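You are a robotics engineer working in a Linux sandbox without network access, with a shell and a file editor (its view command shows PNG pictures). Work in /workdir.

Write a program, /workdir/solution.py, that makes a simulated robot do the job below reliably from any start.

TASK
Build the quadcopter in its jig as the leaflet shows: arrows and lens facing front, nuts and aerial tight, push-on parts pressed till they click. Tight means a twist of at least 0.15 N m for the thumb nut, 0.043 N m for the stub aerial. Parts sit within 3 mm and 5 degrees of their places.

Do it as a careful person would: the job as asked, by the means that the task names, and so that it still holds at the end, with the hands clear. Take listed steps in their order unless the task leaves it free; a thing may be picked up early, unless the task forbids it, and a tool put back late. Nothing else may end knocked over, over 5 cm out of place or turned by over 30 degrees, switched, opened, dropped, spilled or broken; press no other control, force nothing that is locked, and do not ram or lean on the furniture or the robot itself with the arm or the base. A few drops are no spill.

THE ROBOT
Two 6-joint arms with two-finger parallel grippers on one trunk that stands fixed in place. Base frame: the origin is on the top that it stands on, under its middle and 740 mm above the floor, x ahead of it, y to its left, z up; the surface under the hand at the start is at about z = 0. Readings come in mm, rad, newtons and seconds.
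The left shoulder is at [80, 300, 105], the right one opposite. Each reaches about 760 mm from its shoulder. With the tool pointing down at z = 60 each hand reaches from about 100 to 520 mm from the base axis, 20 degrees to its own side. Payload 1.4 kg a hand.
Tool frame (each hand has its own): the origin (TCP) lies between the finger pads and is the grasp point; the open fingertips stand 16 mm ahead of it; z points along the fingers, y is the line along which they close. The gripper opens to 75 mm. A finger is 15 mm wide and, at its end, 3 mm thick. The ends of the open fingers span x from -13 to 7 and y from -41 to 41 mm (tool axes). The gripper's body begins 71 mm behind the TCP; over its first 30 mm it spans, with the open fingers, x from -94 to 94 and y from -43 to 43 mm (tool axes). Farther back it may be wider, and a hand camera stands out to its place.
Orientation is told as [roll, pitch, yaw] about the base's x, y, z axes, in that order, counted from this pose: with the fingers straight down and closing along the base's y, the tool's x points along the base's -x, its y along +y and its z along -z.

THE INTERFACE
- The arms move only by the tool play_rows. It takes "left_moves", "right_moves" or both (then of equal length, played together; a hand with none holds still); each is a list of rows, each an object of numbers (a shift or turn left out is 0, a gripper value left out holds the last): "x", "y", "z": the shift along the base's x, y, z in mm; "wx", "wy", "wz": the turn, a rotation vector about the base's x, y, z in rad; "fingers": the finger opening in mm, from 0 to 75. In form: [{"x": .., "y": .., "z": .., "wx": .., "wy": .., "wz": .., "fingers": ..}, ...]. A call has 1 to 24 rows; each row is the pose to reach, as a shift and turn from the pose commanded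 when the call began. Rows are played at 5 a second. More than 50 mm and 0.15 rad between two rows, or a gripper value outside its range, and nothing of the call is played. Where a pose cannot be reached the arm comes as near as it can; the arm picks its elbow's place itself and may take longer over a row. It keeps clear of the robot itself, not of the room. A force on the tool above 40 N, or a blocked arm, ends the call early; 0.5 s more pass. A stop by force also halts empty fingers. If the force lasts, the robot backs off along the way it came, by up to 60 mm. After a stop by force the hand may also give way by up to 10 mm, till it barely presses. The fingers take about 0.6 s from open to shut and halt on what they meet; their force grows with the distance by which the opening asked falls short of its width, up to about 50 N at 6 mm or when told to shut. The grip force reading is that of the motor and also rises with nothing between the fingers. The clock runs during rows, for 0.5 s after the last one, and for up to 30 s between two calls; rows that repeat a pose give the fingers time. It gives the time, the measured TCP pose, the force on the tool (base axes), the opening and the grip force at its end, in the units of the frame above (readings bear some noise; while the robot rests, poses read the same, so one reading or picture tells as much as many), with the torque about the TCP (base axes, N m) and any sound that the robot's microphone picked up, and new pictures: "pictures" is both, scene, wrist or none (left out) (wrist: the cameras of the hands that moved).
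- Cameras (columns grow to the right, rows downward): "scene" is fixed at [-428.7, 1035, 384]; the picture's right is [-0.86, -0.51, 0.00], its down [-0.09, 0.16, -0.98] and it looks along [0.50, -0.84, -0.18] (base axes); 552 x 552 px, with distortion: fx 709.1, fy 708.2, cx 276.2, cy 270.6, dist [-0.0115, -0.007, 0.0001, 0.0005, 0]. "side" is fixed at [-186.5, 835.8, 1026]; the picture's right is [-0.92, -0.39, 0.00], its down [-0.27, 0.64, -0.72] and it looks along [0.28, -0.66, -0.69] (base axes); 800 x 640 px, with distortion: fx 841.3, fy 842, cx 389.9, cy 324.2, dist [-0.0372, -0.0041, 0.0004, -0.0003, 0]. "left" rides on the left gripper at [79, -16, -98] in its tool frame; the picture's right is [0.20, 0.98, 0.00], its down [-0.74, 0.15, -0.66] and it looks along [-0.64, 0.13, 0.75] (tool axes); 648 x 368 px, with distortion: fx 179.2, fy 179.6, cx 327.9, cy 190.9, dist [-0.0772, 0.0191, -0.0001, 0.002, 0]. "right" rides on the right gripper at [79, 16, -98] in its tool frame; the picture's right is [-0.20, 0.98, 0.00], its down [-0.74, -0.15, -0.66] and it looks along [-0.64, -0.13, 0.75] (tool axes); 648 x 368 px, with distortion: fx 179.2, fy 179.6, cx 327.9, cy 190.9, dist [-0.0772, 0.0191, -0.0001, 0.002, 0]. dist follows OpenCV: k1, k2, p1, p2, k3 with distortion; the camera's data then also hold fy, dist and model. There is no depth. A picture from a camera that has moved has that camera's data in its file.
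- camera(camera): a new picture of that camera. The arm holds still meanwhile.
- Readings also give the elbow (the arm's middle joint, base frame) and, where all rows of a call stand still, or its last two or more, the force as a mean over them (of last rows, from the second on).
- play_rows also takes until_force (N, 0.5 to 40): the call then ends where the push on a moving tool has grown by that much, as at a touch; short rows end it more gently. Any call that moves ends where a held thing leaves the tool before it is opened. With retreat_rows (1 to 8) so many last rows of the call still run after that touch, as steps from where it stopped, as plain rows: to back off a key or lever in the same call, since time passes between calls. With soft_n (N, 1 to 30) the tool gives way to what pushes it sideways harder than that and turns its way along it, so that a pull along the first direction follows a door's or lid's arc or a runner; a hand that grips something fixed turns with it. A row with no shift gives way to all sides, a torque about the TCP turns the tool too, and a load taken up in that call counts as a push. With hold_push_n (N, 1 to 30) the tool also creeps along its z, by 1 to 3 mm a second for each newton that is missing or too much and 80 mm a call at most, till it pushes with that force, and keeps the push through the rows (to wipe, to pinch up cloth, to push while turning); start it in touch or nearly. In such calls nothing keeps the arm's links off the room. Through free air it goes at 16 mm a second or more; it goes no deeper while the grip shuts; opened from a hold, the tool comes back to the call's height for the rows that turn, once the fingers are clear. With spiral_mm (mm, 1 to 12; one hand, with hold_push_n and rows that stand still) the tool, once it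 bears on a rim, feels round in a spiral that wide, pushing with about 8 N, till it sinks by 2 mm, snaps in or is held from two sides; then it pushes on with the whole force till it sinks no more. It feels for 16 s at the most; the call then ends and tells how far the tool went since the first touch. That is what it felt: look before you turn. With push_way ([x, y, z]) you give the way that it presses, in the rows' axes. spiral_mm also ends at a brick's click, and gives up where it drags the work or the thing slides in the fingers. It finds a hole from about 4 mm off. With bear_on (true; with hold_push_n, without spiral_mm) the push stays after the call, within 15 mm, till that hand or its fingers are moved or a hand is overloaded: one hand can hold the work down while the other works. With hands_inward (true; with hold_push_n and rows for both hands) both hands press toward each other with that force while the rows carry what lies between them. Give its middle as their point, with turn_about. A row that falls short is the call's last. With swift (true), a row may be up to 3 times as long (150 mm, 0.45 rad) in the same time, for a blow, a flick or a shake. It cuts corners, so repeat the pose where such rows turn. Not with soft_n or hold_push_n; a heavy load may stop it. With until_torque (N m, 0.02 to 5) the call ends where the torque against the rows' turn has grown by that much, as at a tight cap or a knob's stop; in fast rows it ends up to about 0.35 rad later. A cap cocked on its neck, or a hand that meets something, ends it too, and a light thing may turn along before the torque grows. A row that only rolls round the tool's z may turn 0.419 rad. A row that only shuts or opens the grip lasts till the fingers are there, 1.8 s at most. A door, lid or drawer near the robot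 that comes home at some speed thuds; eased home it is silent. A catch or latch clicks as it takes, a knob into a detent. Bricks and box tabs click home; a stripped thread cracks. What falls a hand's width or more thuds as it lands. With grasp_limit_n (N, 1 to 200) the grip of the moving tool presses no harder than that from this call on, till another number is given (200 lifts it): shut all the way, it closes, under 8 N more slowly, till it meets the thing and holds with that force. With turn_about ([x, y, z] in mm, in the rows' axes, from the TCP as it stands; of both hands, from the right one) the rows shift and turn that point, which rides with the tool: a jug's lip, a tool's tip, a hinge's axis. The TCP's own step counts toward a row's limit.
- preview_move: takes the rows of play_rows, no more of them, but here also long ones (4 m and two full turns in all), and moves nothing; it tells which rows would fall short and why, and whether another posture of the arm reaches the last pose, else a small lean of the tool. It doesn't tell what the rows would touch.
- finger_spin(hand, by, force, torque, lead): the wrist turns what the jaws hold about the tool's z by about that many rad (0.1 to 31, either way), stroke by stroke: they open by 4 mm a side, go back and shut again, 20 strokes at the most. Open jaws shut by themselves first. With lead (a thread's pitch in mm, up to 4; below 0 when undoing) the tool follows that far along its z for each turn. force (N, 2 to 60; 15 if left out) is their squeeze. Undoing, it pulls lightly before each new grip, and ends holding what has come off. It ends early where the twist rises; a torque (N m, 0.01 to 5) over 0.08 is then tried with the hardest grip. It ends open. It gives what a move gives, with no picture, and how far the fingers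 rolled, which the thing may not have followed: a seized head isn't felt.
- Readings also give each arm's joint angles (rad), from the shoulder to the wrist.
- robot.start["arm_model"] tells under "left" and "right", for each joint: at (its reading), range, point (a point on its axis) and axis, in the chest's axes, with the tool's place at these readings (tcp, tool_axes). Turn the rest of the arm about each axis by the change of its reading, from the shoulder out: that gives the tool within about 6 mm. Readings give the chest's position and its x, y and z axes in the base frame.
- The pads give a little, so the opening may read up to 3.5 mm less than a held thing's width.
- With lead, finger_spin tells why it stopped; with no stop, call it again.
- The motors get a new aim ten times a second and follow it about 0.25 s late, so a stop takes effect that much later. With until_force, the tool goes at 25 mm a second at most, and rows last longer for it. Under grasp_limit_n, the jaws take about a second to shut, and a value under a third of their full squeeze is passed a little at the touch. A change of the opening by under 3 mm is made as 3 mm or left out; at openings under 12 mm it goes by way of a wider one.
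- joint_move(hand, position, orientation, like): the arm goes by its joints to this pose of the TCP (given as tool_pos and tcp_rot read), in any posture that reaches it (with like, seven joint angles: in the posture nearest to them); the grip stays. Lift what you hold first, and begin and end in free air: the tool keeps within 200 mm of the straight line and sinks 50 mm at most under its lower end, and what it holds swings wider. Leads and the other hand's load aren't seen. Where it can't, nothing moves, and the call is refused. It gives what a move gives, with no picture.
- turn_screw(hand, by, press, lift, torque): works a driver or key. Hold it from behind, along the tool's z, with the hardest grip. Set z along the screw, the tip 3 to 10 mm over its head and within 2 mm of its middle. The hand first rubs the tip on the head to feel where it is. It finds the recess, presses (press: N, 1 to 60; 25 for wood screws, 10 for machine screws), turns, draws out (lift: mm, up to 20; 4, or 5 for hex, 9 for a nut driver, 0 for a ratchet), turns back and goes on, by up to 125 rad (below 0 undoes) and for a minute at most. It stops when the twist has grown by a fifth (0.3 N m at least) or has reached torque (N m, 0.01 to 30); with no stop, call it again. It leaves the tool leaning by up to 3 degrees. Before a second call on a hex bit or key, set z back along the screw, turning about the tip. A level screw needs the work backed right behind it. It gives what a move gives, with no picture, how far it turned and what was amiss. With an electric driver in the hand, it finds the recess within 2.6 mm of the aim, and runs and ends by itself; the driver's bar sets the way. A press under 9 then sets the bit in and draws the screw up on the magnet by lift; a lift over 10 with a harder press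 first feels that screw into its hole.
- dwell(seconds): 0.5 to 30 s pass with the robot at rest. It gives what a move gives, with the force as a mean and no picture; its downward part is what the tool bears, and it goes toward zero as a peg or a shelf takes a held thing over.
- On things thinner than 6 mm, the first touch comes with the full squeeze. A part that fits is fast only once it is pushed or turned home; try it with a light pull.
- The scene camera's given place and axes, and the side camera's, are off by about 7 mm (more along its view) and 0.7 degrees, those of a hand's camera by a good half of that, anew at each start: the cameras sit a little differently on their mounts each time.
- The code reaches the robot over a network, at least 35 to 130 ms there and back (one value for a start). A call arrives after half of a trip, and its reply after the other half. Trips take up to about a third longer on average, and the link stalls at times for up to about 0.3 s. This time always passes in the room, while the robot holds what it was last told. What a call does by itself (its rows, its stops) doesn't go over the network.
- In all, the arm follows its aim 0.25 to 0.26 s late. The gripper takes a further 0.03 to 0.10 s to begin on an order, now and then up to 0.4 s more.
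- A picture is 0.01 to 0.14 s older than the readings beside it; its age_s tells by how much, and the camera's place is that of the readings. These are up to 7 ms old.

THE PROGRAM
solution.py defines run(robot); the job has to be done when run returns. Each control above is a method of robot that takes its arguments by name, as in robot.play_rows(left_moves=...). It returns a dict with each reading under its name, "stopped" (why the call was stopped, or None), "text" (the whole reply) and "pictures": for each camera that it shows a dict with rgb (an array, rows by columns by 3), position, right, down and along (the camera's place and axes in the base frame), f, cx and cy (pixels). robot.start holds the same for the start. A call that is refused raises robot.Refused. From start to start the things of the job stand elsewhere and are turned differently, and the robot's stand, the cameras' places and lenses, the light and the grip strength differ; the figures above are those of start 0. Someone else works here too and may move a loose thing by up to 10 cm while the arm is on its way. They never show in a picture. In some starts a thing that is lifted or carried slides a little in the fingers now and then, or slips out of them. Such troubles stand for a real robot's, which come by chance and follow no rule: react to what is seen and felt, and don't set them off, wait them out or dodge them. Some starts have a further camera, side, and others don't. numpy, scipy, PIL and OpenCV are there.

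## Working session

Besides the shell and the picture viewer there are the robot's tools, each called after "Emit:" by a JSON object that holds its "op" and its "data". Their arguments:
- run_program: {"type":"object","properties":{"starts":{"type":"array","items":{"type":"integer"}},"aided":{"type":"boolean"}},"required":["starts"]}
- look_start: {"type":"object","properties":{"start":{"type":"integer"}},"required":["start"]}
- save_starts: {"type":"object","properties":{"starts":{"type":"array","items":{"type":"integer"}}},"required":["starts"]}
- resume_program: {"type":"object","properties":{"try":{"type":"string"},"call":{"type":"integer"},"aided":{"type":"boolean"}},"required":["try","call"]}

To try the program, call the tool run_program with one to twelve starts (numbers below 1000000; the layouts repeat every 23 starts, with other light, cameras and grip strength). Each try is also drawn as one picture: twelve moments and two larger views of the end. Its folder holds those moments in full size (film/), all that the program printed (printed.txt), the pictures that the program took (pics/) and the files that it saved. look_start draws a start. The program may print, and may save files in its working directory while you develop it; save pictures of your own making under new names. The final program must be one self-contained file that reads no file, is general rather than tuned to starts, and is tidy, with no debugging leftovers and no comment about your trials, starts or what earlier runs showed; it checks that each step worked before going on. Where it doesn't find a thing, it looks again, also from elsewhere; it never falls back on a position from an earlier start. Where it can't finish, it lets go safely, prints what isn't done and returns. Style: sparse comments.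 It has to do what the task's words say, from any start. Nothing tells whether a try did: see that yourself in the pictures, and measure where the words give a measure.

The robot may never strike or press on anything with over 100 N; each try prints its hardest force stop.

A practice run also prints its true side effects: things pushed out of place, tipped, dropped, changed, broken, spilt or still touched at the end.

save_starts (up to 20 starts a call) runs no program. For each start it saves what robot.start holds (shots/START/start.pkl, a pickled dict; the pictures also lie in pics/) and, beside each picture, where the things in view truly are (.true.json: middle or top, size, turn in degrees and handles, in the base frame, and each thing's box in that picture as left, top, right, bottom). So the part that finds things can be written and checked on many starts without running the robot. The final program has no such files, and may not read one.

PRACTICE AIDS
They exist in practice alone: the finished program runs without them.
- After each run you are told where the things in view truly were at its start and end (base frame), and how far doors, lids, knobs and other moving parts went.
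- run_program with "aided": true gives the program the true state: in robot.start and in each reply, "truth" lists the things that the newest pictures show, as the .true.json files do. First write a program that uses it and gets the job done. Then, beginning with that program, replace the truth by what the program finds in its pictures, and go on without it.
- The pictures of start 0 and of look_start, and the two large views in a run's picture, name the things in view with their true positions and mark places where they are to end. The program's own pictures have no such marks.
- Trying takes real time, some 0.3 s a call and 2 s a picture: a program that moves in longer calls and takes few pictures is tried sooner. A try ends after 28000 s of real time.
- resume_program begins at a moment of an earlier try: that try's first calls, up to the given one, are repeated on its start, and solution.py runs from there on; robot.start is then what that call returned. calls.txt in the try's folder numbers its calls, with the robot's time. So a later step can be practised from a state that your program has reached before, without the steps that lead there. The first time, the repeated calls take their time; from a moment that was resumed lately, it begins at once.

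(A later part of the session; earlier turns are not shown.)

```bash
cd /workdir && cat src/l_fit.py src/m_job.py src/z_run.py
```

```text
# ---------------------------------------------------------------- fitting parts

Thread = collections.namedtuple('Thread', 'length pitch twist')
THREADS = {NUT: Thread(5.0, 0.8, 0.22), AERIAL: Thread(2.1, 0.7, 0.08)}
PROPS = (TEAL_PROP, ORANGE_PROP)
PUSHED = (CONTROLLER, DOME, NOSE, PUCK, *PROPS)
PLAY_IN_JIG = spread_of((0.7, 0.7, 0.05), (0.05, 0.05, 1.2))
PLAY_ON_STUDS = spread_of((1.8, 1.8, 0.1), (0.1, 0.1, 2))
TRIALS = [(0, 0), (0, 0), (0, 0), (1.5, 0), (-1.5, 0), (0, 1.5), (0, -1.5)]
STIRS = [(4, 2.5), (6, 3)]
BOXES = {BATTERY: (14.35, 28, 0), NOSE: (9.9, 10.95, 0)}
# How a box goes into its pocket: its lean, and its lowest corner's offset outwards and over the rim.
LEANING = [(0.25, -2, 3), (0.25, -2, -3.3), (0.25, 3.3, -3.3), (0, 3, -4.3)]


class Fitter(Handler):
    """Brings held parts to their seats.

    fast lists the parts that can no longer shift on the base plate; host is the one of them that is to carry the next.
    """

    def __init__(self, cell):
        super().__init__(cell)
        self.fast, self.host, self.frame = [], None, PLATE

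    def aim_at(self, host, but=None):
        own = inv(self.cell.jig.T)
        solids = [s.moved(own @ part.T) for part in self.fast if part not in (host, but) for s in part.model.solids]
        self.host, self.frame = host, Model(PLATE.solids + solids, 1.5)

    def jig_scene(self, but=None):
        jig = self.cell.jig
        rest = [part for part in self.cell.standing(but)[1:] if part not in self.fast]
        return ([Body(self.host.model, self.host.T, PLAY_ON_STUDS)] if self.host else []) + [
            Body(self.frame, jig.T, PLAY_IN_JIG), Body(STAND, jig.T), *backdrop(rest, jig.T[:3, 3], 200)]

    def sight(self, hand):
        """The correction to the hand's own reckoning, from a look at the jig, and how far its load has slid."""
        view, scene = self.cell.look(hand), self.jig_scene()
        view.spread, expected = spread_of(1.5, 0.3), scene[0].T
        view.riders += [(hand.load.model, hand.grip)] if hand.load else []
        fit([view], scene, (4, 2.5, 1.5))
        note('jig', view, scene[0], gap_between(view.T, hand.camera()), gap_between(scene[0].T, expected))
        view.spread, view.riders = None, view.riders[:1]
        bias = expected @ inv(scene[0].T) @ view.T @ inv(hand.camera())
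        return bias, self.check_grip(hand, view, scene) if hand.load else 0

    def height(self, hand, goal, bias):
        return self.held_at(hand, bias)[2, 3] - goal[2, 3]

    def stir(self, hand, aim, bias, reach, press):
        """Slides the held part round on what it has come to rest on, bearing down lightly, so that it drops in."""
        centre = self.tool_for(hand, shifted(aim, (self.height(hand, aim, bias) - press) * UP), bias)
        way = [reach * share * rz(k * PI / 4 + reach)[0] for k, share in enumerate(np.linspace(0.4, 1, 20))]
        hand.play(hand.readings(np.array([shifted(centre, shift) for shift in way])))
        note(' stirred', gap_between(self.held_at(hand, bias), aim), hand)

    def lean_in(self, hand, aim, bias, attempt):
        """Slides a box's lowest corner into that of its pocket and stands it up there, if there is room to lean it."""
        kind, ways = hand.load.kind, []
        for out in np.c_[CORNERS, np.zeros(4)] if kind in BOXES else ():
            corner, axis = out * BOXES[kind], unit(np.cross(UP, out))
            tools = np.array([self.tool_for(hand, aim @ pose(corner + push * out + (ENTRY[kind] + z) * UP, rot(lean * axis))
                                            @ pose(-corner), bias) for lean, push, z in LEANING])
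            q = hand.readings(tools)
            if hand.slack(q).min() > 0.02 and self.cell.heights.room(hand.side, hand.frames(q[1:3]), hand.gap, 0).min() > -0.2:
                ways.append(tools)
        if ways:
            above, *inside = sorted(ways, key=lambda tools: tools[0, 2, 2])[attempt % len(ways)]
            hand.line(above)
            hand.settle(above, 0.8, 2)
            for tool in inside:
                hand.line(tool, 2)
                note(' lean', gap_between(hand.tool(), tool), hand)
        return bool(ways)

    def lower(self, hand, aim, bias, low, high):
        """Lowers the held part towards low, and tells whether it has got under high."""
        for stirring in (None, *STIRS):
            if stirring:
                self.stir(hand, aim, bias, *stirring)
            hand.line(self.tool_for(hand, shifted(aim, low * UP), bias), 2)
            note('lowered', gap_between(self.held_at(hand, bias), aim), hand, said(hand))
            if self.height(hand, aim, bias) < high:
                return True
        return False

    def entries(self, hand, goal, fussy):
        """Sets the held part onto what guides it, time after time; yields whenever it seems to have gone on."""
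        kind = hand.load.kind
        entry, rest = ENTRY[kind], THREADS[kind].length if kind in THREADS else 1.2 * (kind in PUSHED)
        stages = [(entry - 5.5, entry - 2.5)] * (entry - rest > 6) + [(rest - 3, min(rest + 2.2, (rest + entry) / 2 - 0.2))]
        self.cell.travel(hand, hand.readings(self.tool_for(hand, shifted(goal, (entry + 9) * UP))))
        bias, slid = self.sight(hand)
        for attempt, trial in enumerate(TRIALS):
            if slid > 2.5 and fussy:
                raise Fault(f'the {kind.name} has slid in the fingers')
            aim = shifted(goal, np.r_[trial, 0])
            above = shifted(aim, (entry + 2.5) * UP)
            hand.line(self.tool_for(hand, above, bias))
            hand.settle(self.tool_for(hand, above, bias), 1.2, 1)
            bias, slid = self.sight(hand)
            if not self.lean_in(hand, aim, bias, attempt):
                hand.settle(self.tool_for(hand, above, bias), 0.5, 4)
                note('lined up', gap_between(self.held_at(hand, bias), goal))
            if all(self.lower(hand, aim, bias, *stage) for stage in stages):
                yield bias
            hand.line(shifted(hand.tool(), (entry + 2.5 - self.height(hand, goal, bias)) * UP), 4)

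    def push(self, hand, forces):
        """Pushes straight down, ever harder, till it clicks or the fingers slide."""
        start, sunk = hand.tool(), 0
        for force in forces:
            if self.clicked(hand) or sunk > 3.5 + 0.15 * force:
                break
            sunk = start[2, 3] - hand.bear_down(shifted(start, -sunk * UP), force)
            note(' push', force, 'sunk %.1f' % sunk, gap_between(hand.tool(), start), hand, said(hand))
        hand.bear_down(shifted(start, -min(sunk, 1.5) * UP), 0.5)
        return self.clicked(hand)

    def clicked(self, hand):
        return any('snap' in sound or 'click' in sound for sound in hand.sounds)

    def press_from_above(self, hand, part):
        """Presses with the fingertips on a part that stands in its place."""
        hand.sounds = []
        gap = 7 * (part.kind in PROPS)
        top = part.model.corners[:, 2].max() - 0.3 * gap
        tools = np.array([pose((top + 6 * abs(np.sin(tilt))) * UP, rz(turn) @ ry(tilt) @ DOWN) @ pose(-FINGER_END * UP)
                          for tilt in np.arange(-3, 4) * 0.15 for turn in np.arange(24) * PI / 12])
        cost = Planner(self.cell, part, part.T).costs(hand, part.T[None], tools, gap, 60, 14)[:, 0]
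        tool = part.T @ tools[(cost + np.nan_to_num(abs(hand.readings(part.T @ tools) - hand.q)).max(1)).argmin()]
        self.cell.travel(hand, hand.readings(shifted(tool, 14 * UP)))
        hand.fingers(gap)
        tool = inv(self.sight(hand)[0]) @ tool
        hand.line(shifted(tool, 4 * UP))
        hand.settle(shifted(tool, 4 * UP))
        hand.line(shifted(tool, -2 * UP), 2)
        done = self.push(hand, (9, 16, 21, 25, 29, 33))
        hand.rise(HOVER)
        return done

    def screw(self, hand, kind, seat, seated, length):
        """Runs a part down so much of its thread, stroke by stroke, till the twist has risen twice at the same spot.

        seat and seated are the poses of the part and the tool at the thread's end, as the hand reckons them.
        """
        cell, thread, width, centre = self.cell, THREADS[kind], HOLDS[kind][0].width, seat[:3, 3]
        wide = width + 13

        def postures(angles, heights):
            return hand.readings(np.array([pose(centre + z * UP, rz(-a)) @ pose(-centre) @ seated
                                           for a, z in np.broadcast(angles, heights)]))

        def arc(a, b, step):
            shares = np.linspace(0, 1, int(abs(b - a) / step) + 2)[1:-1]
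            return a + (b - a) * np.r_[shares, (shares[-1:] + 3) / 4, 1]

        angles = np.arange(-4.2, 4.21, 0.1)
        q = postures(angles, 0)
        free = hand.slack(q) > 0.035
        free[free] = cell.heights.room(hand.side, hand.frames(q[free]), wide, -1) > -0.2
        first, last = angles[~free & (angles < -0.25)].max(initial=-4.2) + 0.1, angles[~free & (angles > 0.25)].min(initial=4.2) - 0.1
        home, whole = 2 * PI / thread.pitch * np.array([length, thread.length])
        angle, turned, rises, tight = 0, 0, 0, False
        while not tight and turned < 2 * whole and hand.gap > width - 6:
            near = rises or turned + last - angle > home - 2
            way = arc(angle, last, 0.09 if near else 0.24)
            heights = np.maximum(length - (turned + way - angle) * thread.pitch / 2 / PI, 0) - 2 * (turned < 5)
            rose = hand.play(postures(way, heights), swift=not near, until_torque=thread.twist * (1 if near else 1.5))
            reached = wrap(heading(seated) - heading(hand.tool()) - (angle + last) / 2) + (angle + last) / 2
            rises = (rises + 1 if reached - angle < 0.6 else 1) if rose else 0
            note(' stroke', 'turned %.2f' % (turned + reached - angle), hand, hand.reply[hand.side + '_torque'], said(hand)[:70])
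            if rose and reached < last - 0.1:
                way = arc(reached, min(reached + 0.3, last), 0.06)
                hand.play(postures(way, heights[0]))
                reached = way[-1]
                note(' stroke', 'on', hand, hand.reply[hand.side + '_torque'], said(hand)[:70])
            turned += reached - angle
            tight = rises > (1 if turned >= 0.9 * home else 5)
            if not tight:
                angle = max(first, reached - 1.3) if rose else first
                back = postures(np.r_[[reached] * 2, arc(reached, angle, 0.24), [angle] * 4], max(heights[-1], 0))
                hand.play(back, {0: wide, len(back) - 3: 0}, swift=True)
        hand.fingers(wide)
        hand.rise(HOVER)
        return tight

    def screw_again(self, hand, part):
        """Takes hold of a threaded part that stands on its stud, and turns it on."""
        hold, plan = HOLDS[part.kind][0], Planner(self.cell, part, part.T)
        grasp = grasps(part.kind, 0, hold)
        cost = plan.onward(hand, hold, grasp, 0)
        g, k = np.unravel_index(cost.argmin(), cost.shape)
        self.cell.travel(hand, hand.readings(shifted(plan.places[k] @ grasp[g], HOVER * UP)))
        hand.fingers(opening(hold, True))
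        seat = inv(self.sight(hand)[0]) @ plan.places[k]
        self.descend(hand, seat @ grasp[g])
        hand.fingers(0)
        return self.screw(hand, part.kind, seat, seat @ grasp[g], 0)

    def fit_part(self, leg, fussy):
        """Fits the held part, and tells whether it has been felt or heard to go home."""
        hand, goal, part = leg.hand, leg.target, leg.hand.load
        hand.sounds = []
        for bias in self.entries(hand, goal, fussy):
            if part.kind in THREADS:
                seated = self.tool_for(hand, goal, bias)
                self.leave(hand, goal, 0, 'fitted')
                return self.screw(hand, part.kind, inv(bias) @ goal, seated, THREADS[part.kind].length)
            home = part.kind not in PUSHED or self.push(hand, (8, 13, 17, 20, 23))
            if home or self.height(hand, goal, bias) < 2.4:
                self.let_go(hand, opening(leg.hold, False), goal, 0, 'fitted')
                return home
        raise Fault(f'the {part.kind.name} does not go into its place')

    def drive_home(self, hand, part):
        """Tries once more to get a part that stands in its place clicked in or tight."""
        try:
            return (self.screw_again if part.kind in THREADS else self.press_from_above)(hand, part)
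        except Fault as fault:
            print(f'Trying again: {fault}.')
            hand.failed.append(hand.q)
            self.back_off(hand)
            return False

    def seen_in_place(self, view, part):
        seen, scene = Part(part.kind, part.T), self.jig_scene(part)
        seen.spread, view.spread = spread_of((1.5, 1.5, 1.5), (1, 1, 2)), spread_of(1.5, 0.3)
        fit([view], [*scene, seen], (4, 2.5, 1.5))
        judge(view, seen, scene)
        note('fitted', view, seen, gap_between(seen.T, scene[0].T @ inv(self.host.T if self.host else self.cell.jig.T) @ part.T))
        return seen.shown > 0.15 and seen.extent > 40 and seen.support + max(seen.match, 0) > 0.3

    def stays_in_place(self, hand, part):
        """Looks whether a part sits where it was left. It counts as lost only once it has been found elsewhere."""
        cell, views = self.cell, []
        for slant in (None, 0.2, 0.65):
            view = cell.look(hand) if slant is None else cell.look_at(hand, part.middle(), 190, slant)
            if view and self.seen_in_place(view, part):
                return True
            views += filter(None, [view])
        cell.find_again([part], views)
        if cell.missing(part.kind):
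            cell.parts.append(part)
            cell.remap()
        return part in cell.parts

    def measure(self, parts, hand):
        """Finds how the fitted parts truly sit on the base plate."""
        cell = self.cell
        views = [cell.look_at(hand, cell.jig.T[:3, 3] + DECK * UP, 190, slant) for slant in (0.1, 0.65)]
        views, scene = [view for view in views if view], [Body(self.frame, cell.jig.T, PLAY_IN_JIG), Body(STAND, cell.jig.T)]
        seen = [Body(part.model, part.T, PLAY_ON_STUDS) for part in parts]
        for view in views:
            view.spread = spread_of(1.5, 0.3)
        fit(views, scene + seen, (5, 3, 2, 1.5))
        for part, body in zip(parts, seen):
            T = cell.jig.T @ inv(scene[0].T) @ body.T
            note('measured', part.kind.name, body, gap_between(T, part.T @ (inv(ARM_LEAD) if part.kind is ARM else np.eye(4))))
            part.T = T
        cell.remap()


# ---------------------------------------------------------------- the job

class Job(Fitter):
    def __init__(self, cell):
        super().__init__(cell)
        self.done, self.doubts = [], []

    def goal(self, step):
        if step.host is None or step.host >= len(self.done):
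            return self.cell.jig.T @ step.seat
        return self.done[step.host].T @ inv(STEPS[step.host].seat) @ step.seat

    def loose(self, kind):
        return [part for part in self.cell.parts if part.kind is kind and part.state == 'loose']

    def choose(self, step):
        """The loose part that is easiest to bring to the step's seat, and its first leg."""
        for attempt in range(3):
            if attempt or not self.loose(step.kind):
                self.cell.find_again(self.loose(step.kind), [], step.kind)
            plans = [Planner(self.cell, part, self.goal(step)) for part in self.loose(step.kind)]
            for plan in sorted(plans, key=lambda plan: getattr(plan.best_leg(), 'cost', np.inf)):
                leg = plan.first_leg()
                if leg:
                    return plan.part, leg
            for hand in self.cell.hands:
                hand.failed = []
        raise GiveUp(f'no {step.kind.name} is {"within reach" if plans else "to be found"}')

    def recover(self, leg, goal):
        """Gets the hand clear and empty after a fault."""
        for _ in range(3):
            try:
                self.back_off(leg.hand)
                if leg.hand.load:
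                    self.put_down(leg._replace(last=True), goal)
                return
            except Fault as fault:
                print(f'While recovering: {fault}.')
        if leg.hand.load:
            raise GiveUp(f'the {leg.hand.load.kind.name} could not be put down')

    def do_step(self, step):
        faults, moves, goal = 0, 0, self.goal(step)
        self.aim_at(None if step.host is None else self.done[step.host])
        for _ in range(14):
            (part, leg), home = self.choose(step), step.kind not in (*PUSHED, *THREADS)
            note('==', step.kind.name, part.middle()[:2].round(), leg.hand.side, 'last' if leg.last else 'via', 'cost %.1f pen %.1f' % (leg.cost, leg.hold.penalty), 'tilt %.0f/%.0f' % tuple(np.arccos(min(1, -(T @ leg.grasp)[2, 2])) / DEG for T in (leg.source, leg.target)), 't', max(h.reply['time_s'] for h in self.cell.hands))
            try:
                self.take(part, leg, fussy=moves < 2)
                if leg.last:
                    home = self.fit_part(leg, fussy=faults < 2)
                else:
                    self.put_down(leg, goal)
            except Fault as fault:
                print(f'Trying again: {fault}.')
                if isinstance(fault, Moved):
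                    moves += 1
                else:
                    faults += 1
                    leg.hand.failed.append(leg.hand.readings((leg.source if part.state == 'loose' else leg.target) @ leg.grasp))
                self.recover(leg, goal)
            if part.state == 'fitted' and self.stays_in_place(leg.hand, part):
                if not (home or any(self.drive_home(leg.hand, part) for _ in range(3))):
                    self.doubts.append(f'a {step.kind.name} {"has not come tight" if step.kind in THREADS else "has not clicked"}')
                return part
        raise GiveUp(f'the {step.kind.name} could not be fitted')

    def clear_round_jig(self):
        """Moves away the parts that the growing quadcopter would put out of reach."""
        cell = self.cell
        for part in [part for part in cell.parts if abs(part.middle() - cell.jig.T[:3, 3]).max() < 190]:
            number = max(k for k, step in enumerate(STEPS) if step.kind is part.kind)
            goal, to_come = self.goal(STEPS[number]), [Body(step.kind.model, self.goal(step)) for step in STEPS[:number]]
            later = Planner(cell, part, goal, to_come).first_leg()
            if number > 4 and (later is None or later.cost > 22):
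                plan = Planner(cell, part, goal)
                plan.add_stations()
                plan.to_go[:plan.ends] = np.inf
                leg = plan.best_leg() or plan.best_leg(rough=True)
                note('clearing', part.kind.name, part.middle().round(), later and later.cost, leg and leg.cost)
                if leg:
                    try:
                        self.take(part, leg)
                        self.put_down(leg, goal)
                    except Fault:
                        self.recover(leg, goal)

    def build(self):
        if not self.done:
            self.clear_round_jig()
        for step in STEPS[len(self.done):]:
            part = self.do_step(step)
            self.done.append(part)
            for hand in self.cell.hands:
                hand.failed = []
            if len(self.done) == BOLTED:
                self.measure(self.done[:5], self.cell.hand_out())
                self.fast += self.done
            elif len(self.done) > BOLTED:
                self.fast.append(part)
            checkpoint(self)  # DEV

    def look_over(self):
        """Notes the parts that no picture of the finished quadcopter shows in their places."""
        cell, unseen = self.cell, [part for part in self.done if part.kind is not CONTROLLER]
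        for hand, slant in itertools.product((cell.hand_out(), cell.other(cell.hand_out())), (0.1, 0.6)):
            view = unseen and cell.look_at(hand, cell.jig.T[:3, 3] + DECK * UP, 210, slant)
            for part in list(unseen) if view else ():
                self.aim_at(None, part)
                if self.seen_in_place(view, part):
                    unseen.remove(part)
        self.doubts += [f'a {part.kind.name} cannot be seen in its place' for part in unseen]

    def finish(self):
        """Leaves the hands empty and clear of the work."""
        for hand in self.cell.hands:
            with contextlib.suppress(Fault, GiveUp):
                if hand.load:
                    kind = hand.load.kind
                    self.recover(Leg(0, hand, hand.hold, None, None, None, 0, True), self.goal(next(s for s in STEPS if s.kind is kind)))
        for hand, _ in itertools.product(self.cell.hands, range(3)):
            with contextlib.suppress(Fault):
                if abs(hand.q - PARKED).max() > 0.15:
                    self.back_off(hand)
                    self.cell.park(hand)


def run(robot):
    job = Job(Cell(robot))
    try:
        job.cell.take_stock()
        job.build()
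        job.look_over()
    except (Fault, GiveUp) as trouble:
        print(f'Stopping: {trouble}.')
    finally:
        job.finish()
    to_do = [f'a {step.kind.name} is not fitted' for step in STEPS[len(job.done):]]
    print('Not done: ' + '; '.join(job.doubts + to_do) + '.' if job.doubts or to_do else 'The quadcopter is built.')
```

```bash
cd /workdir && cat src/c_models.py src/f_find.py
```

```text
# ---------------------------------------------------------------- the things, in mm, as they sit in the finished quadcopter

GREY, BLACK, STEEL, WHITE = (178, 175, 170), (62, 62, 64), (190, 190, 190), (205, 205, 208)
MOSS, BRASS, HOLE, COAL = (68, 84, 74), (170, 135, 60), (25, 25, 28), (52, 52, 56)
RED, SAGE, COPPER, GREEN = (175, 52, 47), (85, 105, 97), (120, 75, 45), (55, 97, 70)
BLUE, YELLOW, SLATE = (48, 76, 135), (205, 155, 58), (88, 91, 99)
TEAL, ORANGE = (46, 135, 153), (215, 95, 42)
DECK, STUD, MAST = 30.0, 33.9, 59.8
CORNERS = [(1, 1), (1, -1), (-1, -1), (-1, 1)]


def rounded(x, y, z, r, colour):
    cuts = [(0, r, r), (r, 0, r), (r, r, 0), (0.42 * r,) * 3, (0.3 * r, 0.3 * r, r), (0.3 * r, r, 0.3 * r),
            (r, 0.3 * r, 0.3 * r)]
    return Solid([p for a, b, c in cuts for p in itertools.product((a - x, x - a), (b - y, y - b), (c, z - c))], colour)


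def rim(x, y, wall, z, colour):
    inner = (x[0] + wall, x[1] - wall)
    return [box((x[0], inner[0]), (-y, y), z, colour), box((inner[1], x[1]), (-y, y), z, colour),
            box(inner, (-y, wall - y), z, colour), box(inner, (y - wall, y), z, colour)]


def arrow(base, tip, width, z):
    return slab([(base, -width), (base, width), (tip, 0)], (z, z + 0.2), WHITE)


def plate_solids():
    z = (DECK - 3, DECK)
    solids = [box((-43.5, 43.5), (-43.5, 43.5), z, BLACK), arrow(6.9, -9.5, 7.7, DECK),
              box((-77.3, -43.5), (-15.7, 15.7), z, BLACK), box((43.5, 89.2), (-32.2, 32.2), z, BLACK),
              box((-11.75, 11.75), (-69.4, -43.5), z, BLACK), box((-11.75, 11.75), (43.5, 69.4), z, BLACK),
              rod(4.6, (DECK, 36.4), BRASS, (0, -MAST)), rod(2.7, (36.4, 42.2), BRASS, (0, -MAST)),
              rod(2.9, (DECK, 40), STEEL, (0, MAST))]
    solids += rim((-76.1, -49.3), 14.38, 3, (DECK, 35.2), YELLOW) + rim((50.5, 87.15), 31.57, 2.9, (DECK, 37.9), MOSS)
    for a, b in CORNERS:
        solids += [rod(2.25, (DECK, 50.8), STEEL, (STUD * a, STUD * b)), rod(1.46, (DECK, 34.7), STEEL, (20.9 * a, 20.9 * b))]
    return solids


def stand_solids():
    solids = [box((-97, 97), (-97, 97), (0, 8), GREY)]
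    for a, b in CORNERS:
        solids += [rod(10.7, (8, DECK), GREY, (79.7 * a, 79.7 * b)), rod(10, (8, 12), HOLE, (STUD * a, STUD * b), 0.3),
                   rod(5.4, (12, DECK - 3), HOLE, (STUD * a, STUD * b), 0.3)]
    return solids


def finger_solids(gap):
    solids = []
    for s in (-1, 1):
        tip = [(6.2, 0.2, 15.8), (6.2, 2.8, 15.8), (-5.8, 0.2, 15.8), (-5.8, 2.8, 15.8)]
        knee = [(6.3, 0.2, -11.4), (6.3, 7.6, -11.4), (-27, 0.2, -11.4), (-27, 3, -11.4)]
        root = [(6.1, 0.2, -44.7), (6.1, 21.6, -44.7), (-43, 0.2, -27), (-63, 0.2, -42), (-63, 15, -42)]
        solids += [Solid([(x, s * (gap / 2 + y), z) for x, y, z in piece], BLACK) for piece in (tip + knee, knee + root)]
        solids.append(box((-94, 9), (s * (gap / 2 + 0.2), s * (gap / 2 + 30)), (-70, -42.5), BLACK, 0))
    return solids + [box((-94, 12), (-50, 50), (-160, -62), BLACK, 0)]


@functools.lru_cache(64)
def gripper_model(gap):
    return Model(finger_solids(gap), 1.5)


def arm_solids():
    wires = [box((-50, -11), (y - 0.9, y + 0.9), (4.2, 5), colour, 0.2)
             for y, colour in ((1.9, (160, 135, 65)), (0, COAL), (-1.9, (140, 68, 58)))]
    return [box((-89.2, -8), (-8.1, 8.1), (0, 4.2), SAGE), rod(12.4, (0, 4.21), SAGE), rod(10, (4.2, 8.5), COPPER),
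            lathe([(11.7, 8.5), (11.7, 18.6), (7.7, 20.8)], COAL), rod(1.66, (20.8, 27.8), STEEL),
            spot(2.94, 4.2, HOLE, (-65.05, 0)), spot(2.37, 4.2, HOLE, (-83.44, 0))] + wires


def board_solids():
    solids = [box((-43, 43), (-43, 43), (0, 2.5), GREEN), box((-13.5, 13.5), (-13.5, 13.5), (2.5, 13.2), (150, 150, 153)),
              arrow(-30.3, -41.9, 5.4, 2.5), box((32, 41), (-9.1, 9.1), (2.5, 4), YELLOW)]
    for s in (-1, 1):
        solids += [rod(1.66, (13.2, 18.8), BRASS, (0, 10 * s))] + [spot(3, 2.5, HOLE, (x, 34 * s)) for x in (-34, 34)]
        solids += [box((x - 3.07, x + 3.07), (29.4 * s, 37.4 * s), (2.5, 3), COAL) for x in (-12, 0, 12)]
    return solids


def controller_solids():
    return [box((-16, 16), (-16, 16), (0, 8.55), BLUE), arrow(-0.3, -12.2, 5.6, 8.55),
            box((6.1, 13.85), (-5.9, 5.9), (8.55, 9.4), COAL)] + [spot(2.2, 8.55, HOLE, (0, y)) for y in (-10, 10)]


def propeller_solids(colour, twist):
    a = np.arange(24) * PI / 12
    outline = np.c_[21.2 * np.cos(a), 7.55 * np.sin(a), 0 * a]
    blade = Solid(np.vstack([outline, 0.7 * outline[::2] + 0.8 * UP, 0.7 * outline[::2] - 0.8 * UP]), colour)
    return [lathe([(6, 0), (6, 13), (0.8, 17)], colour)] + [
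        blade.moved(pose(R=rz(turn)) @ pose((22.7, 0, 4.6), rx(twist))) for turn in (0, PI)]


class Kind:
    """A kind of part. fold counts the turns about z after which it looks the same; 0 is for round things."""

    def __init__(self, name, solids, key, fold=1, count=1, lies=False):
        self.name, self.model, self.key, self.fold, self.count = name, Model(solids, 1.5), key, fold, count
        hulls = [ConvexHull(s.points) for s in solids]
        self.middle = np.average(self.model.centres, 0, [h.volume for h in hulls])
        keyed = (self.model.colours == key).all(1)
        self.key_middle = self.model.centres[keyed].mean(0)
        self.key_area = sum(h.area / 4 for h, k in zip(hulls, keyed) if k)
        self.radius = norm(self.model.corners - self.middle).max()
        self.skin = skin(solids, 7)
        self.rests = self.stable_poses()
        self.usual = [k for k, T in enumerate(self.rests) if k == 0 or lies and abs(T[2, 2]) < 0.5]

    def stable_poses(self):
        """The ways it can lie on a table, upright first, with its middle over the origin."""
        hull, ups = ConvexHull(self.model.corners), [UP]
        heights = -hull.equations @ np.r_[self.middle, 1]
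        for k in np.argsort(heights):
            up = -hull.equations[k, :3]
            if (hull.equations @ np.r_[self.middle - up * heights[k], 1]).max() < 1e-3:
                up = up if self.fold else np.array([np.hypot(*up[:2]), 0, up[2]])
                twins = [up, up * [-1, -1, 1]] if self.fold == 2 else [up]
                if max(u @ t for u in ups for t in twins) < 0.85:
                    ups.append(up)
        poses = []
        for up in ups:
            R = rot(unit(np.cross(up, UP) + [0, 1e-7, 0]) * np.arccos(np.clip(up[2], -1, 1)))
            poses.append(pose([*(-R @ self.middle)[:2], -(self.model.corners @ R[2]).min()], R))
        return poses


PLATE, STAND = Model(plate_solids(), 1.5), Model(stand_solids(), 1.5)
JIG = Kind('jig', stand_solids() + plate_solids(), YELLOW)
ARM = Kind('motor arm', arm_solids(), COAL, count=4)
BOARD = Kind('power board', board_solids(), GREEN)
NUT = Kind('thumb nut', [rod(6.7, (0, 9.5), RED), rod(12.5, (9.5, 19), RED), spot(2.5, 19, HOLE), spot(2.5, 0.06, HOLE)],
           RED, 0, 4)
CONTROLLER = Kind('flight controller', controller_solids(), BLUE)
DOME = Kind('dome cover', [lathe([(27.5, 0), (27.5, 25.6), (24, 33.9), (14, 38.5), (4, 40)], YELLOW)], YELLOW, 0)
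BATTERY = Kind('battery', [rounded(14.35, 28, 25.5, 2.5, SLATE), box((-14.6, 14.6), (-8.8, 8.8), (5, 25.7), YELLOW)],
               YELLOW, 2)
NOSE = Kind('nose camera', [rounded(9.9, 10.95, 24, 1.5, WHITE),
                            rod(6.75, (9.9, 16.9), COAL).moved(pose((0, 0, 15.2), ry(-PI / 2)))], WHITE)
PUCK = Kind('positioning puck', [rod(8.65, (0, 12.2), COAL), rod(6.6, (12.2, 24), COAL),
                                 lathe([(12.1, 24), (12.9, 25), (12.9, 32), (10.9, 34)], WHITE)], WHITE, 0, lies=True)
AERIAL = Kind('stub aerial', [rod(7.14, (0, 9.2), BRASS), lathe([(6.92, 9.2), (6.12, 40.5), (4.3, 42)], COAL),
                              spot(3.1, 0.05, HOLE)], COAL, 0, lies=True)
TEAL_PROP = Kind('teal propeller', propeller_solids(TEAL, 0.3), TEAL, 2, 2)
ORANGE_PROP = Kind('orange propeller', propeller_solids(ORANGE, -0.3), ORANGE, 2, 2)
KINDS = [BOARD, DOME, BATTERY, TEAL_PROP, ORANGE_PROP, CONTROLLER, NUT, PUCK, NOSE, ARM, AERIAL]


# ---------------------------------------------------------------- finding things in a picture

def likeness(seen, wanted, slack=0.33):
    """How well (0 to 1) tones match, allowing for shade and sheen."""
    d, depth = seen - wanted, norm(wanted[..., 1:])
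    way = unit(wanted[..., 1:] + 1e-6)
    along, across = (d[..., 1:] * way).sum(-1), d[..., 1] * way[..., 1] - d[..., 2] * way[..., 0]
    return np.exp(-0.5 * ((d[..., 0] / slack) ** 2 + (along / (0.05 + 0.3 * depth)) ** 2
                          + (across / (0.05 + 0.13 * depth)) ** 2))


def grid(lo, hi, step):
    return np.stack(np.meshgrid(np.arange(lo[0], hi[0], step), np.arange(lo[1], hi[1], step)), -1)


def reduced(view, shape):
    return cv2.resize(np.float32(view.exposure.raw), shape[::-1], interpolation=cv2.INTER_AREA)


def even_out(view, on_table, table_colour):
    """Scales the picture so that the table has its usual colour everywhere; on_table marks every fourth pixel."""
    d = tones(reduced(view, on_table.shape)) - tones(table_colour)
    plain = on_table & (norm(d[..., 1:]) < 0.06) & (abs(d[..., 0]) < 0.6)
    usual = np.median(d[plain, 0]) if plain.sum() > 100 else 0
    shade = cv2.medianBlur(np.uint8(128 + 200 * np.where(plain, d[..., 0], usual)), 25)
    view.exposure = Exposure(view.exposure.raw, TABLE / table_colour, np.exp(cv2.blur(np.float32(shade), (9, 9)) / 200 - 0.64))


def blots(view, colour, mask=True):
    """Patches of a colour within the mask: middle and area in pixels."""
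    colour, layers = np.array(colour, float), view.layers()
    shades = colour, 0.68 * colour, 0.6 * colour + 0.3 * colour.mean()
    like = np.max([likeness(layers.tones, np.float32(tones(shade))) for shade in shades], 0)
    found = np.uint8((like * (1 - layers.bare) > 0.45) & mask)
    found = cv2.morphologyEx(found, cv2.MORPH_CLOSE, np.ones((3, 3)))
    if (colour == WHITE).all():  # parts them from the table's thin pale edge
        found = cv2.morphologyEx(found, cv2.MORPH_OPEN, np.ones((4, 4)))
    _, _, stats, middles = cv2.connectedComponentsWithStats(found)
    return [(m, a) for m, a in zip(middles[1:], stats[1:, cv2.CC_STAT_AREA]) if a >= 12]


class Look:
    """What a body would look like in a view, on a thinned-out set of pixels."""

    def __init__(self, view, body, pixels=500, others=()):
        uv = view.project(apply(body.T, body.model.corners))
        lo, hi = np.clip(uv.min(0) - 3, -60, view.size), np.clip(uv.max(0) + 4, 1, view.size + 60)
        step = max(1.0, np.sqrt(np.prod(np.maximum(hi - lo, 1)) / pixels))
        uv = grid(lo, np.maximum(hi, lo + 1), step)
        which, solid, depth, colour = view.trace([body, *others], view.rays(uv))
        own = (which == 0).reshape(uv.shape[:2])
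        self.whole = (view.trace([body], view.rays(uv))[0] == 0).sum() if others else own.sum()
        self.uv, self.colour = uv[own], colour[which == 0]
        self.area = (step * depth[which == 0].mean() / view.focal[0]) ** 2 if own.any() else 0.0

    def scores(self, view, shifts, glares=()):
        """Per shift and pixel: 1 where the picture shows the body, below 0 where it shows bare table."""
        uv, wanted = self.uv + shifts[:, None], tones(self.colour)
        tone, bare, vivid = view.sample(uv, 'tones'), view.sample(uv, 'bare'), norm(wanted[:, 1:]) > 0.3
        like = np.max([likeness(tone, wanted)] + [0.8 * vivid * likeness(tone, tones(np.minimum(self.colour + glare, 255)), 0.2)
                                                  for glare in glares], 0)
        return (like * (1 - bare) - (1 - like) * (0.1 + 0.6 * bare)) * view.inside(uv, 0)


def resting(kind, rest, at, turn):
    return pose([at[0], at[1], 0], rz(turn)) @ kind.rests[rest]


def guesses(view, kind, rest, middle, reach):
    """Poses in which a part would account for a patch of colour, the likeliest first."""
    T = kind.rests[rest]
    key = apply(T, kind.key_middle)
    at = view.on_plane(middle, key[2])[0]
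    span = 2 * PI / (kind.fold or 1) if rest == 0 else 2 * PI
    turns = [0] if not kind.fold and abs(T[2, 2]) > 0.9 else np.arange(0, span - 0.01, 5 * DEG if kind.radius > 40 else 15 * DEG)
    shifts = grid((-reach, -reach), (reach + 0.1, reach + 0.1), reach / 3).reshape(-1, 2)
    found = []
    for turn in turns:
        body = Body(kind.model, resting(kind, rest, at - rz(turn) @ key, turn))
        look = Look(view, body)
        if len(look.uv) > 5:
            total = look.scores(view, shifts).sum(1) * look.area
            found.append((total.max(), turn, shifted(body.T, view.on_plane(middle + shifts[total.argmax()], key[2])[0] - at)))
    kept = []
    for total, turn, T in sorted(found, key=lambda f: -f[0]):
        if total > 0.8 * max(f[0] for f in found) and all(abs(wrap(turn - t, span)) > 0.7 for t, _ in kept):
            kept.append((turn, T))
    return [T for _, T in kept[:4]]


class Part(Body):
    """state is loose, held or fitted; rest tells in which of its kind's ways a loose part lies."""

    def __init__(self, kind, T, rest=0):
        super().__init__(kind.model, T)
        self.kind, self.rest, self.state = kind, rest, 'loose'

    def middle(self):
        return apply(self.T, self.kind.middle)

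    def looks_right(self):
        return self.shown > 0.5 and self.match > 0.1 and self.support > 0.45 and self.support + self.match > 0.85

    def seems_there(self):
        """A milder test, for a part that is expected and lies in the gripper's shadow."""
        return self.match > -0.15 and self.support + max(self.match, 0) > 0.42

    def is_gone(self):
        """Whether much bare table shows in its place. Glare alone does not make it so."""
        return self.match < -0.22 and self.support < 0.45


def backdrop(bodies, around, within=170):
    return [Body(b.model, b.T, tracked=False) for b in bodies if norm(b.T[:3, 3] - around) < within]


def refit(view, part, others, shift=4, coarse=0, turn=8):
    """A loose part as this view has it, judged."""
    seen = Part(part.kind, part.T, part.rest)
    seen.spread = spread_of((shift, shift, 0.02), (0.02, 0.02, turn))
    others = backdrop(others, part.T[:3, 3])
    fit([view], [seen, *others], (4, 2.5, 1.5), coarse)
    judge(view, seen, others)
    return seen


def explain(view, middle, area, kinds, others, any_rest=False):
    """The part that best accounts for a patch of colour, or None."""
    found = []
    for kind in kinds:
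        scale = view.focal[0] / norm(view.on_plane(middle, 10)[0] - view.T[:3, 3])
        if 0.2 < area / scale ** 2 / kind.key_area < 4.5:
            for rest in range(len(kind.rests)) if any_rest else kind.usual:
                found += [refit(view, Part(kind, T, rest), others)
                          for T in guesses(view, kind, rest, middle, max(3, 0.3 * scale * kind.radius))]
    return max(found, key=lambda part: part.merit * (1 if part.rest in part.kind.usual else 0.7), default=None)


def judge(view, body, others=()):
    """Leaves in the body the share of its area that looks right (match) and that area in square mm (merit)."""
    look = Look(view, body, 2500, view.with_riders(list(others)))
    scores = look.scores(view, np.zeros((1, 2)), (50, 100))[0]
    body.match = scores.mean() if len(scores) > 5 else 0.0
    body.shown = len(scores) and view.inside(look.uv, 0).mean() * len(scores) / look.whole
    body.merit = scores.sum() * look.area * (0.3 + body.support)


def find_jig(view):
    """The jig in a view whose pose is only roughly known, or None."""
    best = None
    for middle, area in blots(view, YELLOW):
        at = view.on_plane(middle, DECK)[0]
        if not 40 < area * (norm(at - view.T[:3, 3]) / view.focal[0]) ** 2 < 1500 or norm((at[:2] - [300, 0]) / [170, 220]) > 1:
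            continue
        for T in guesses(view, JIG, 0, middle, 9):
            rough = Body(JIG.model, T)
            judge(view, rough)
            for farther in (0, -0.07, 0.07) if rough.match > 0.1 else ():
                body = Body(JIG.model, shifted(T, farther * (at - view.T[:3, 3])), spread_of(15, 4))
                fit([view], [body], (10, 7, 5, 4, 3, 2))
                if body.extent > 500 and body.support > (best.support if best else 0.45):
                    best = body
    return best
```

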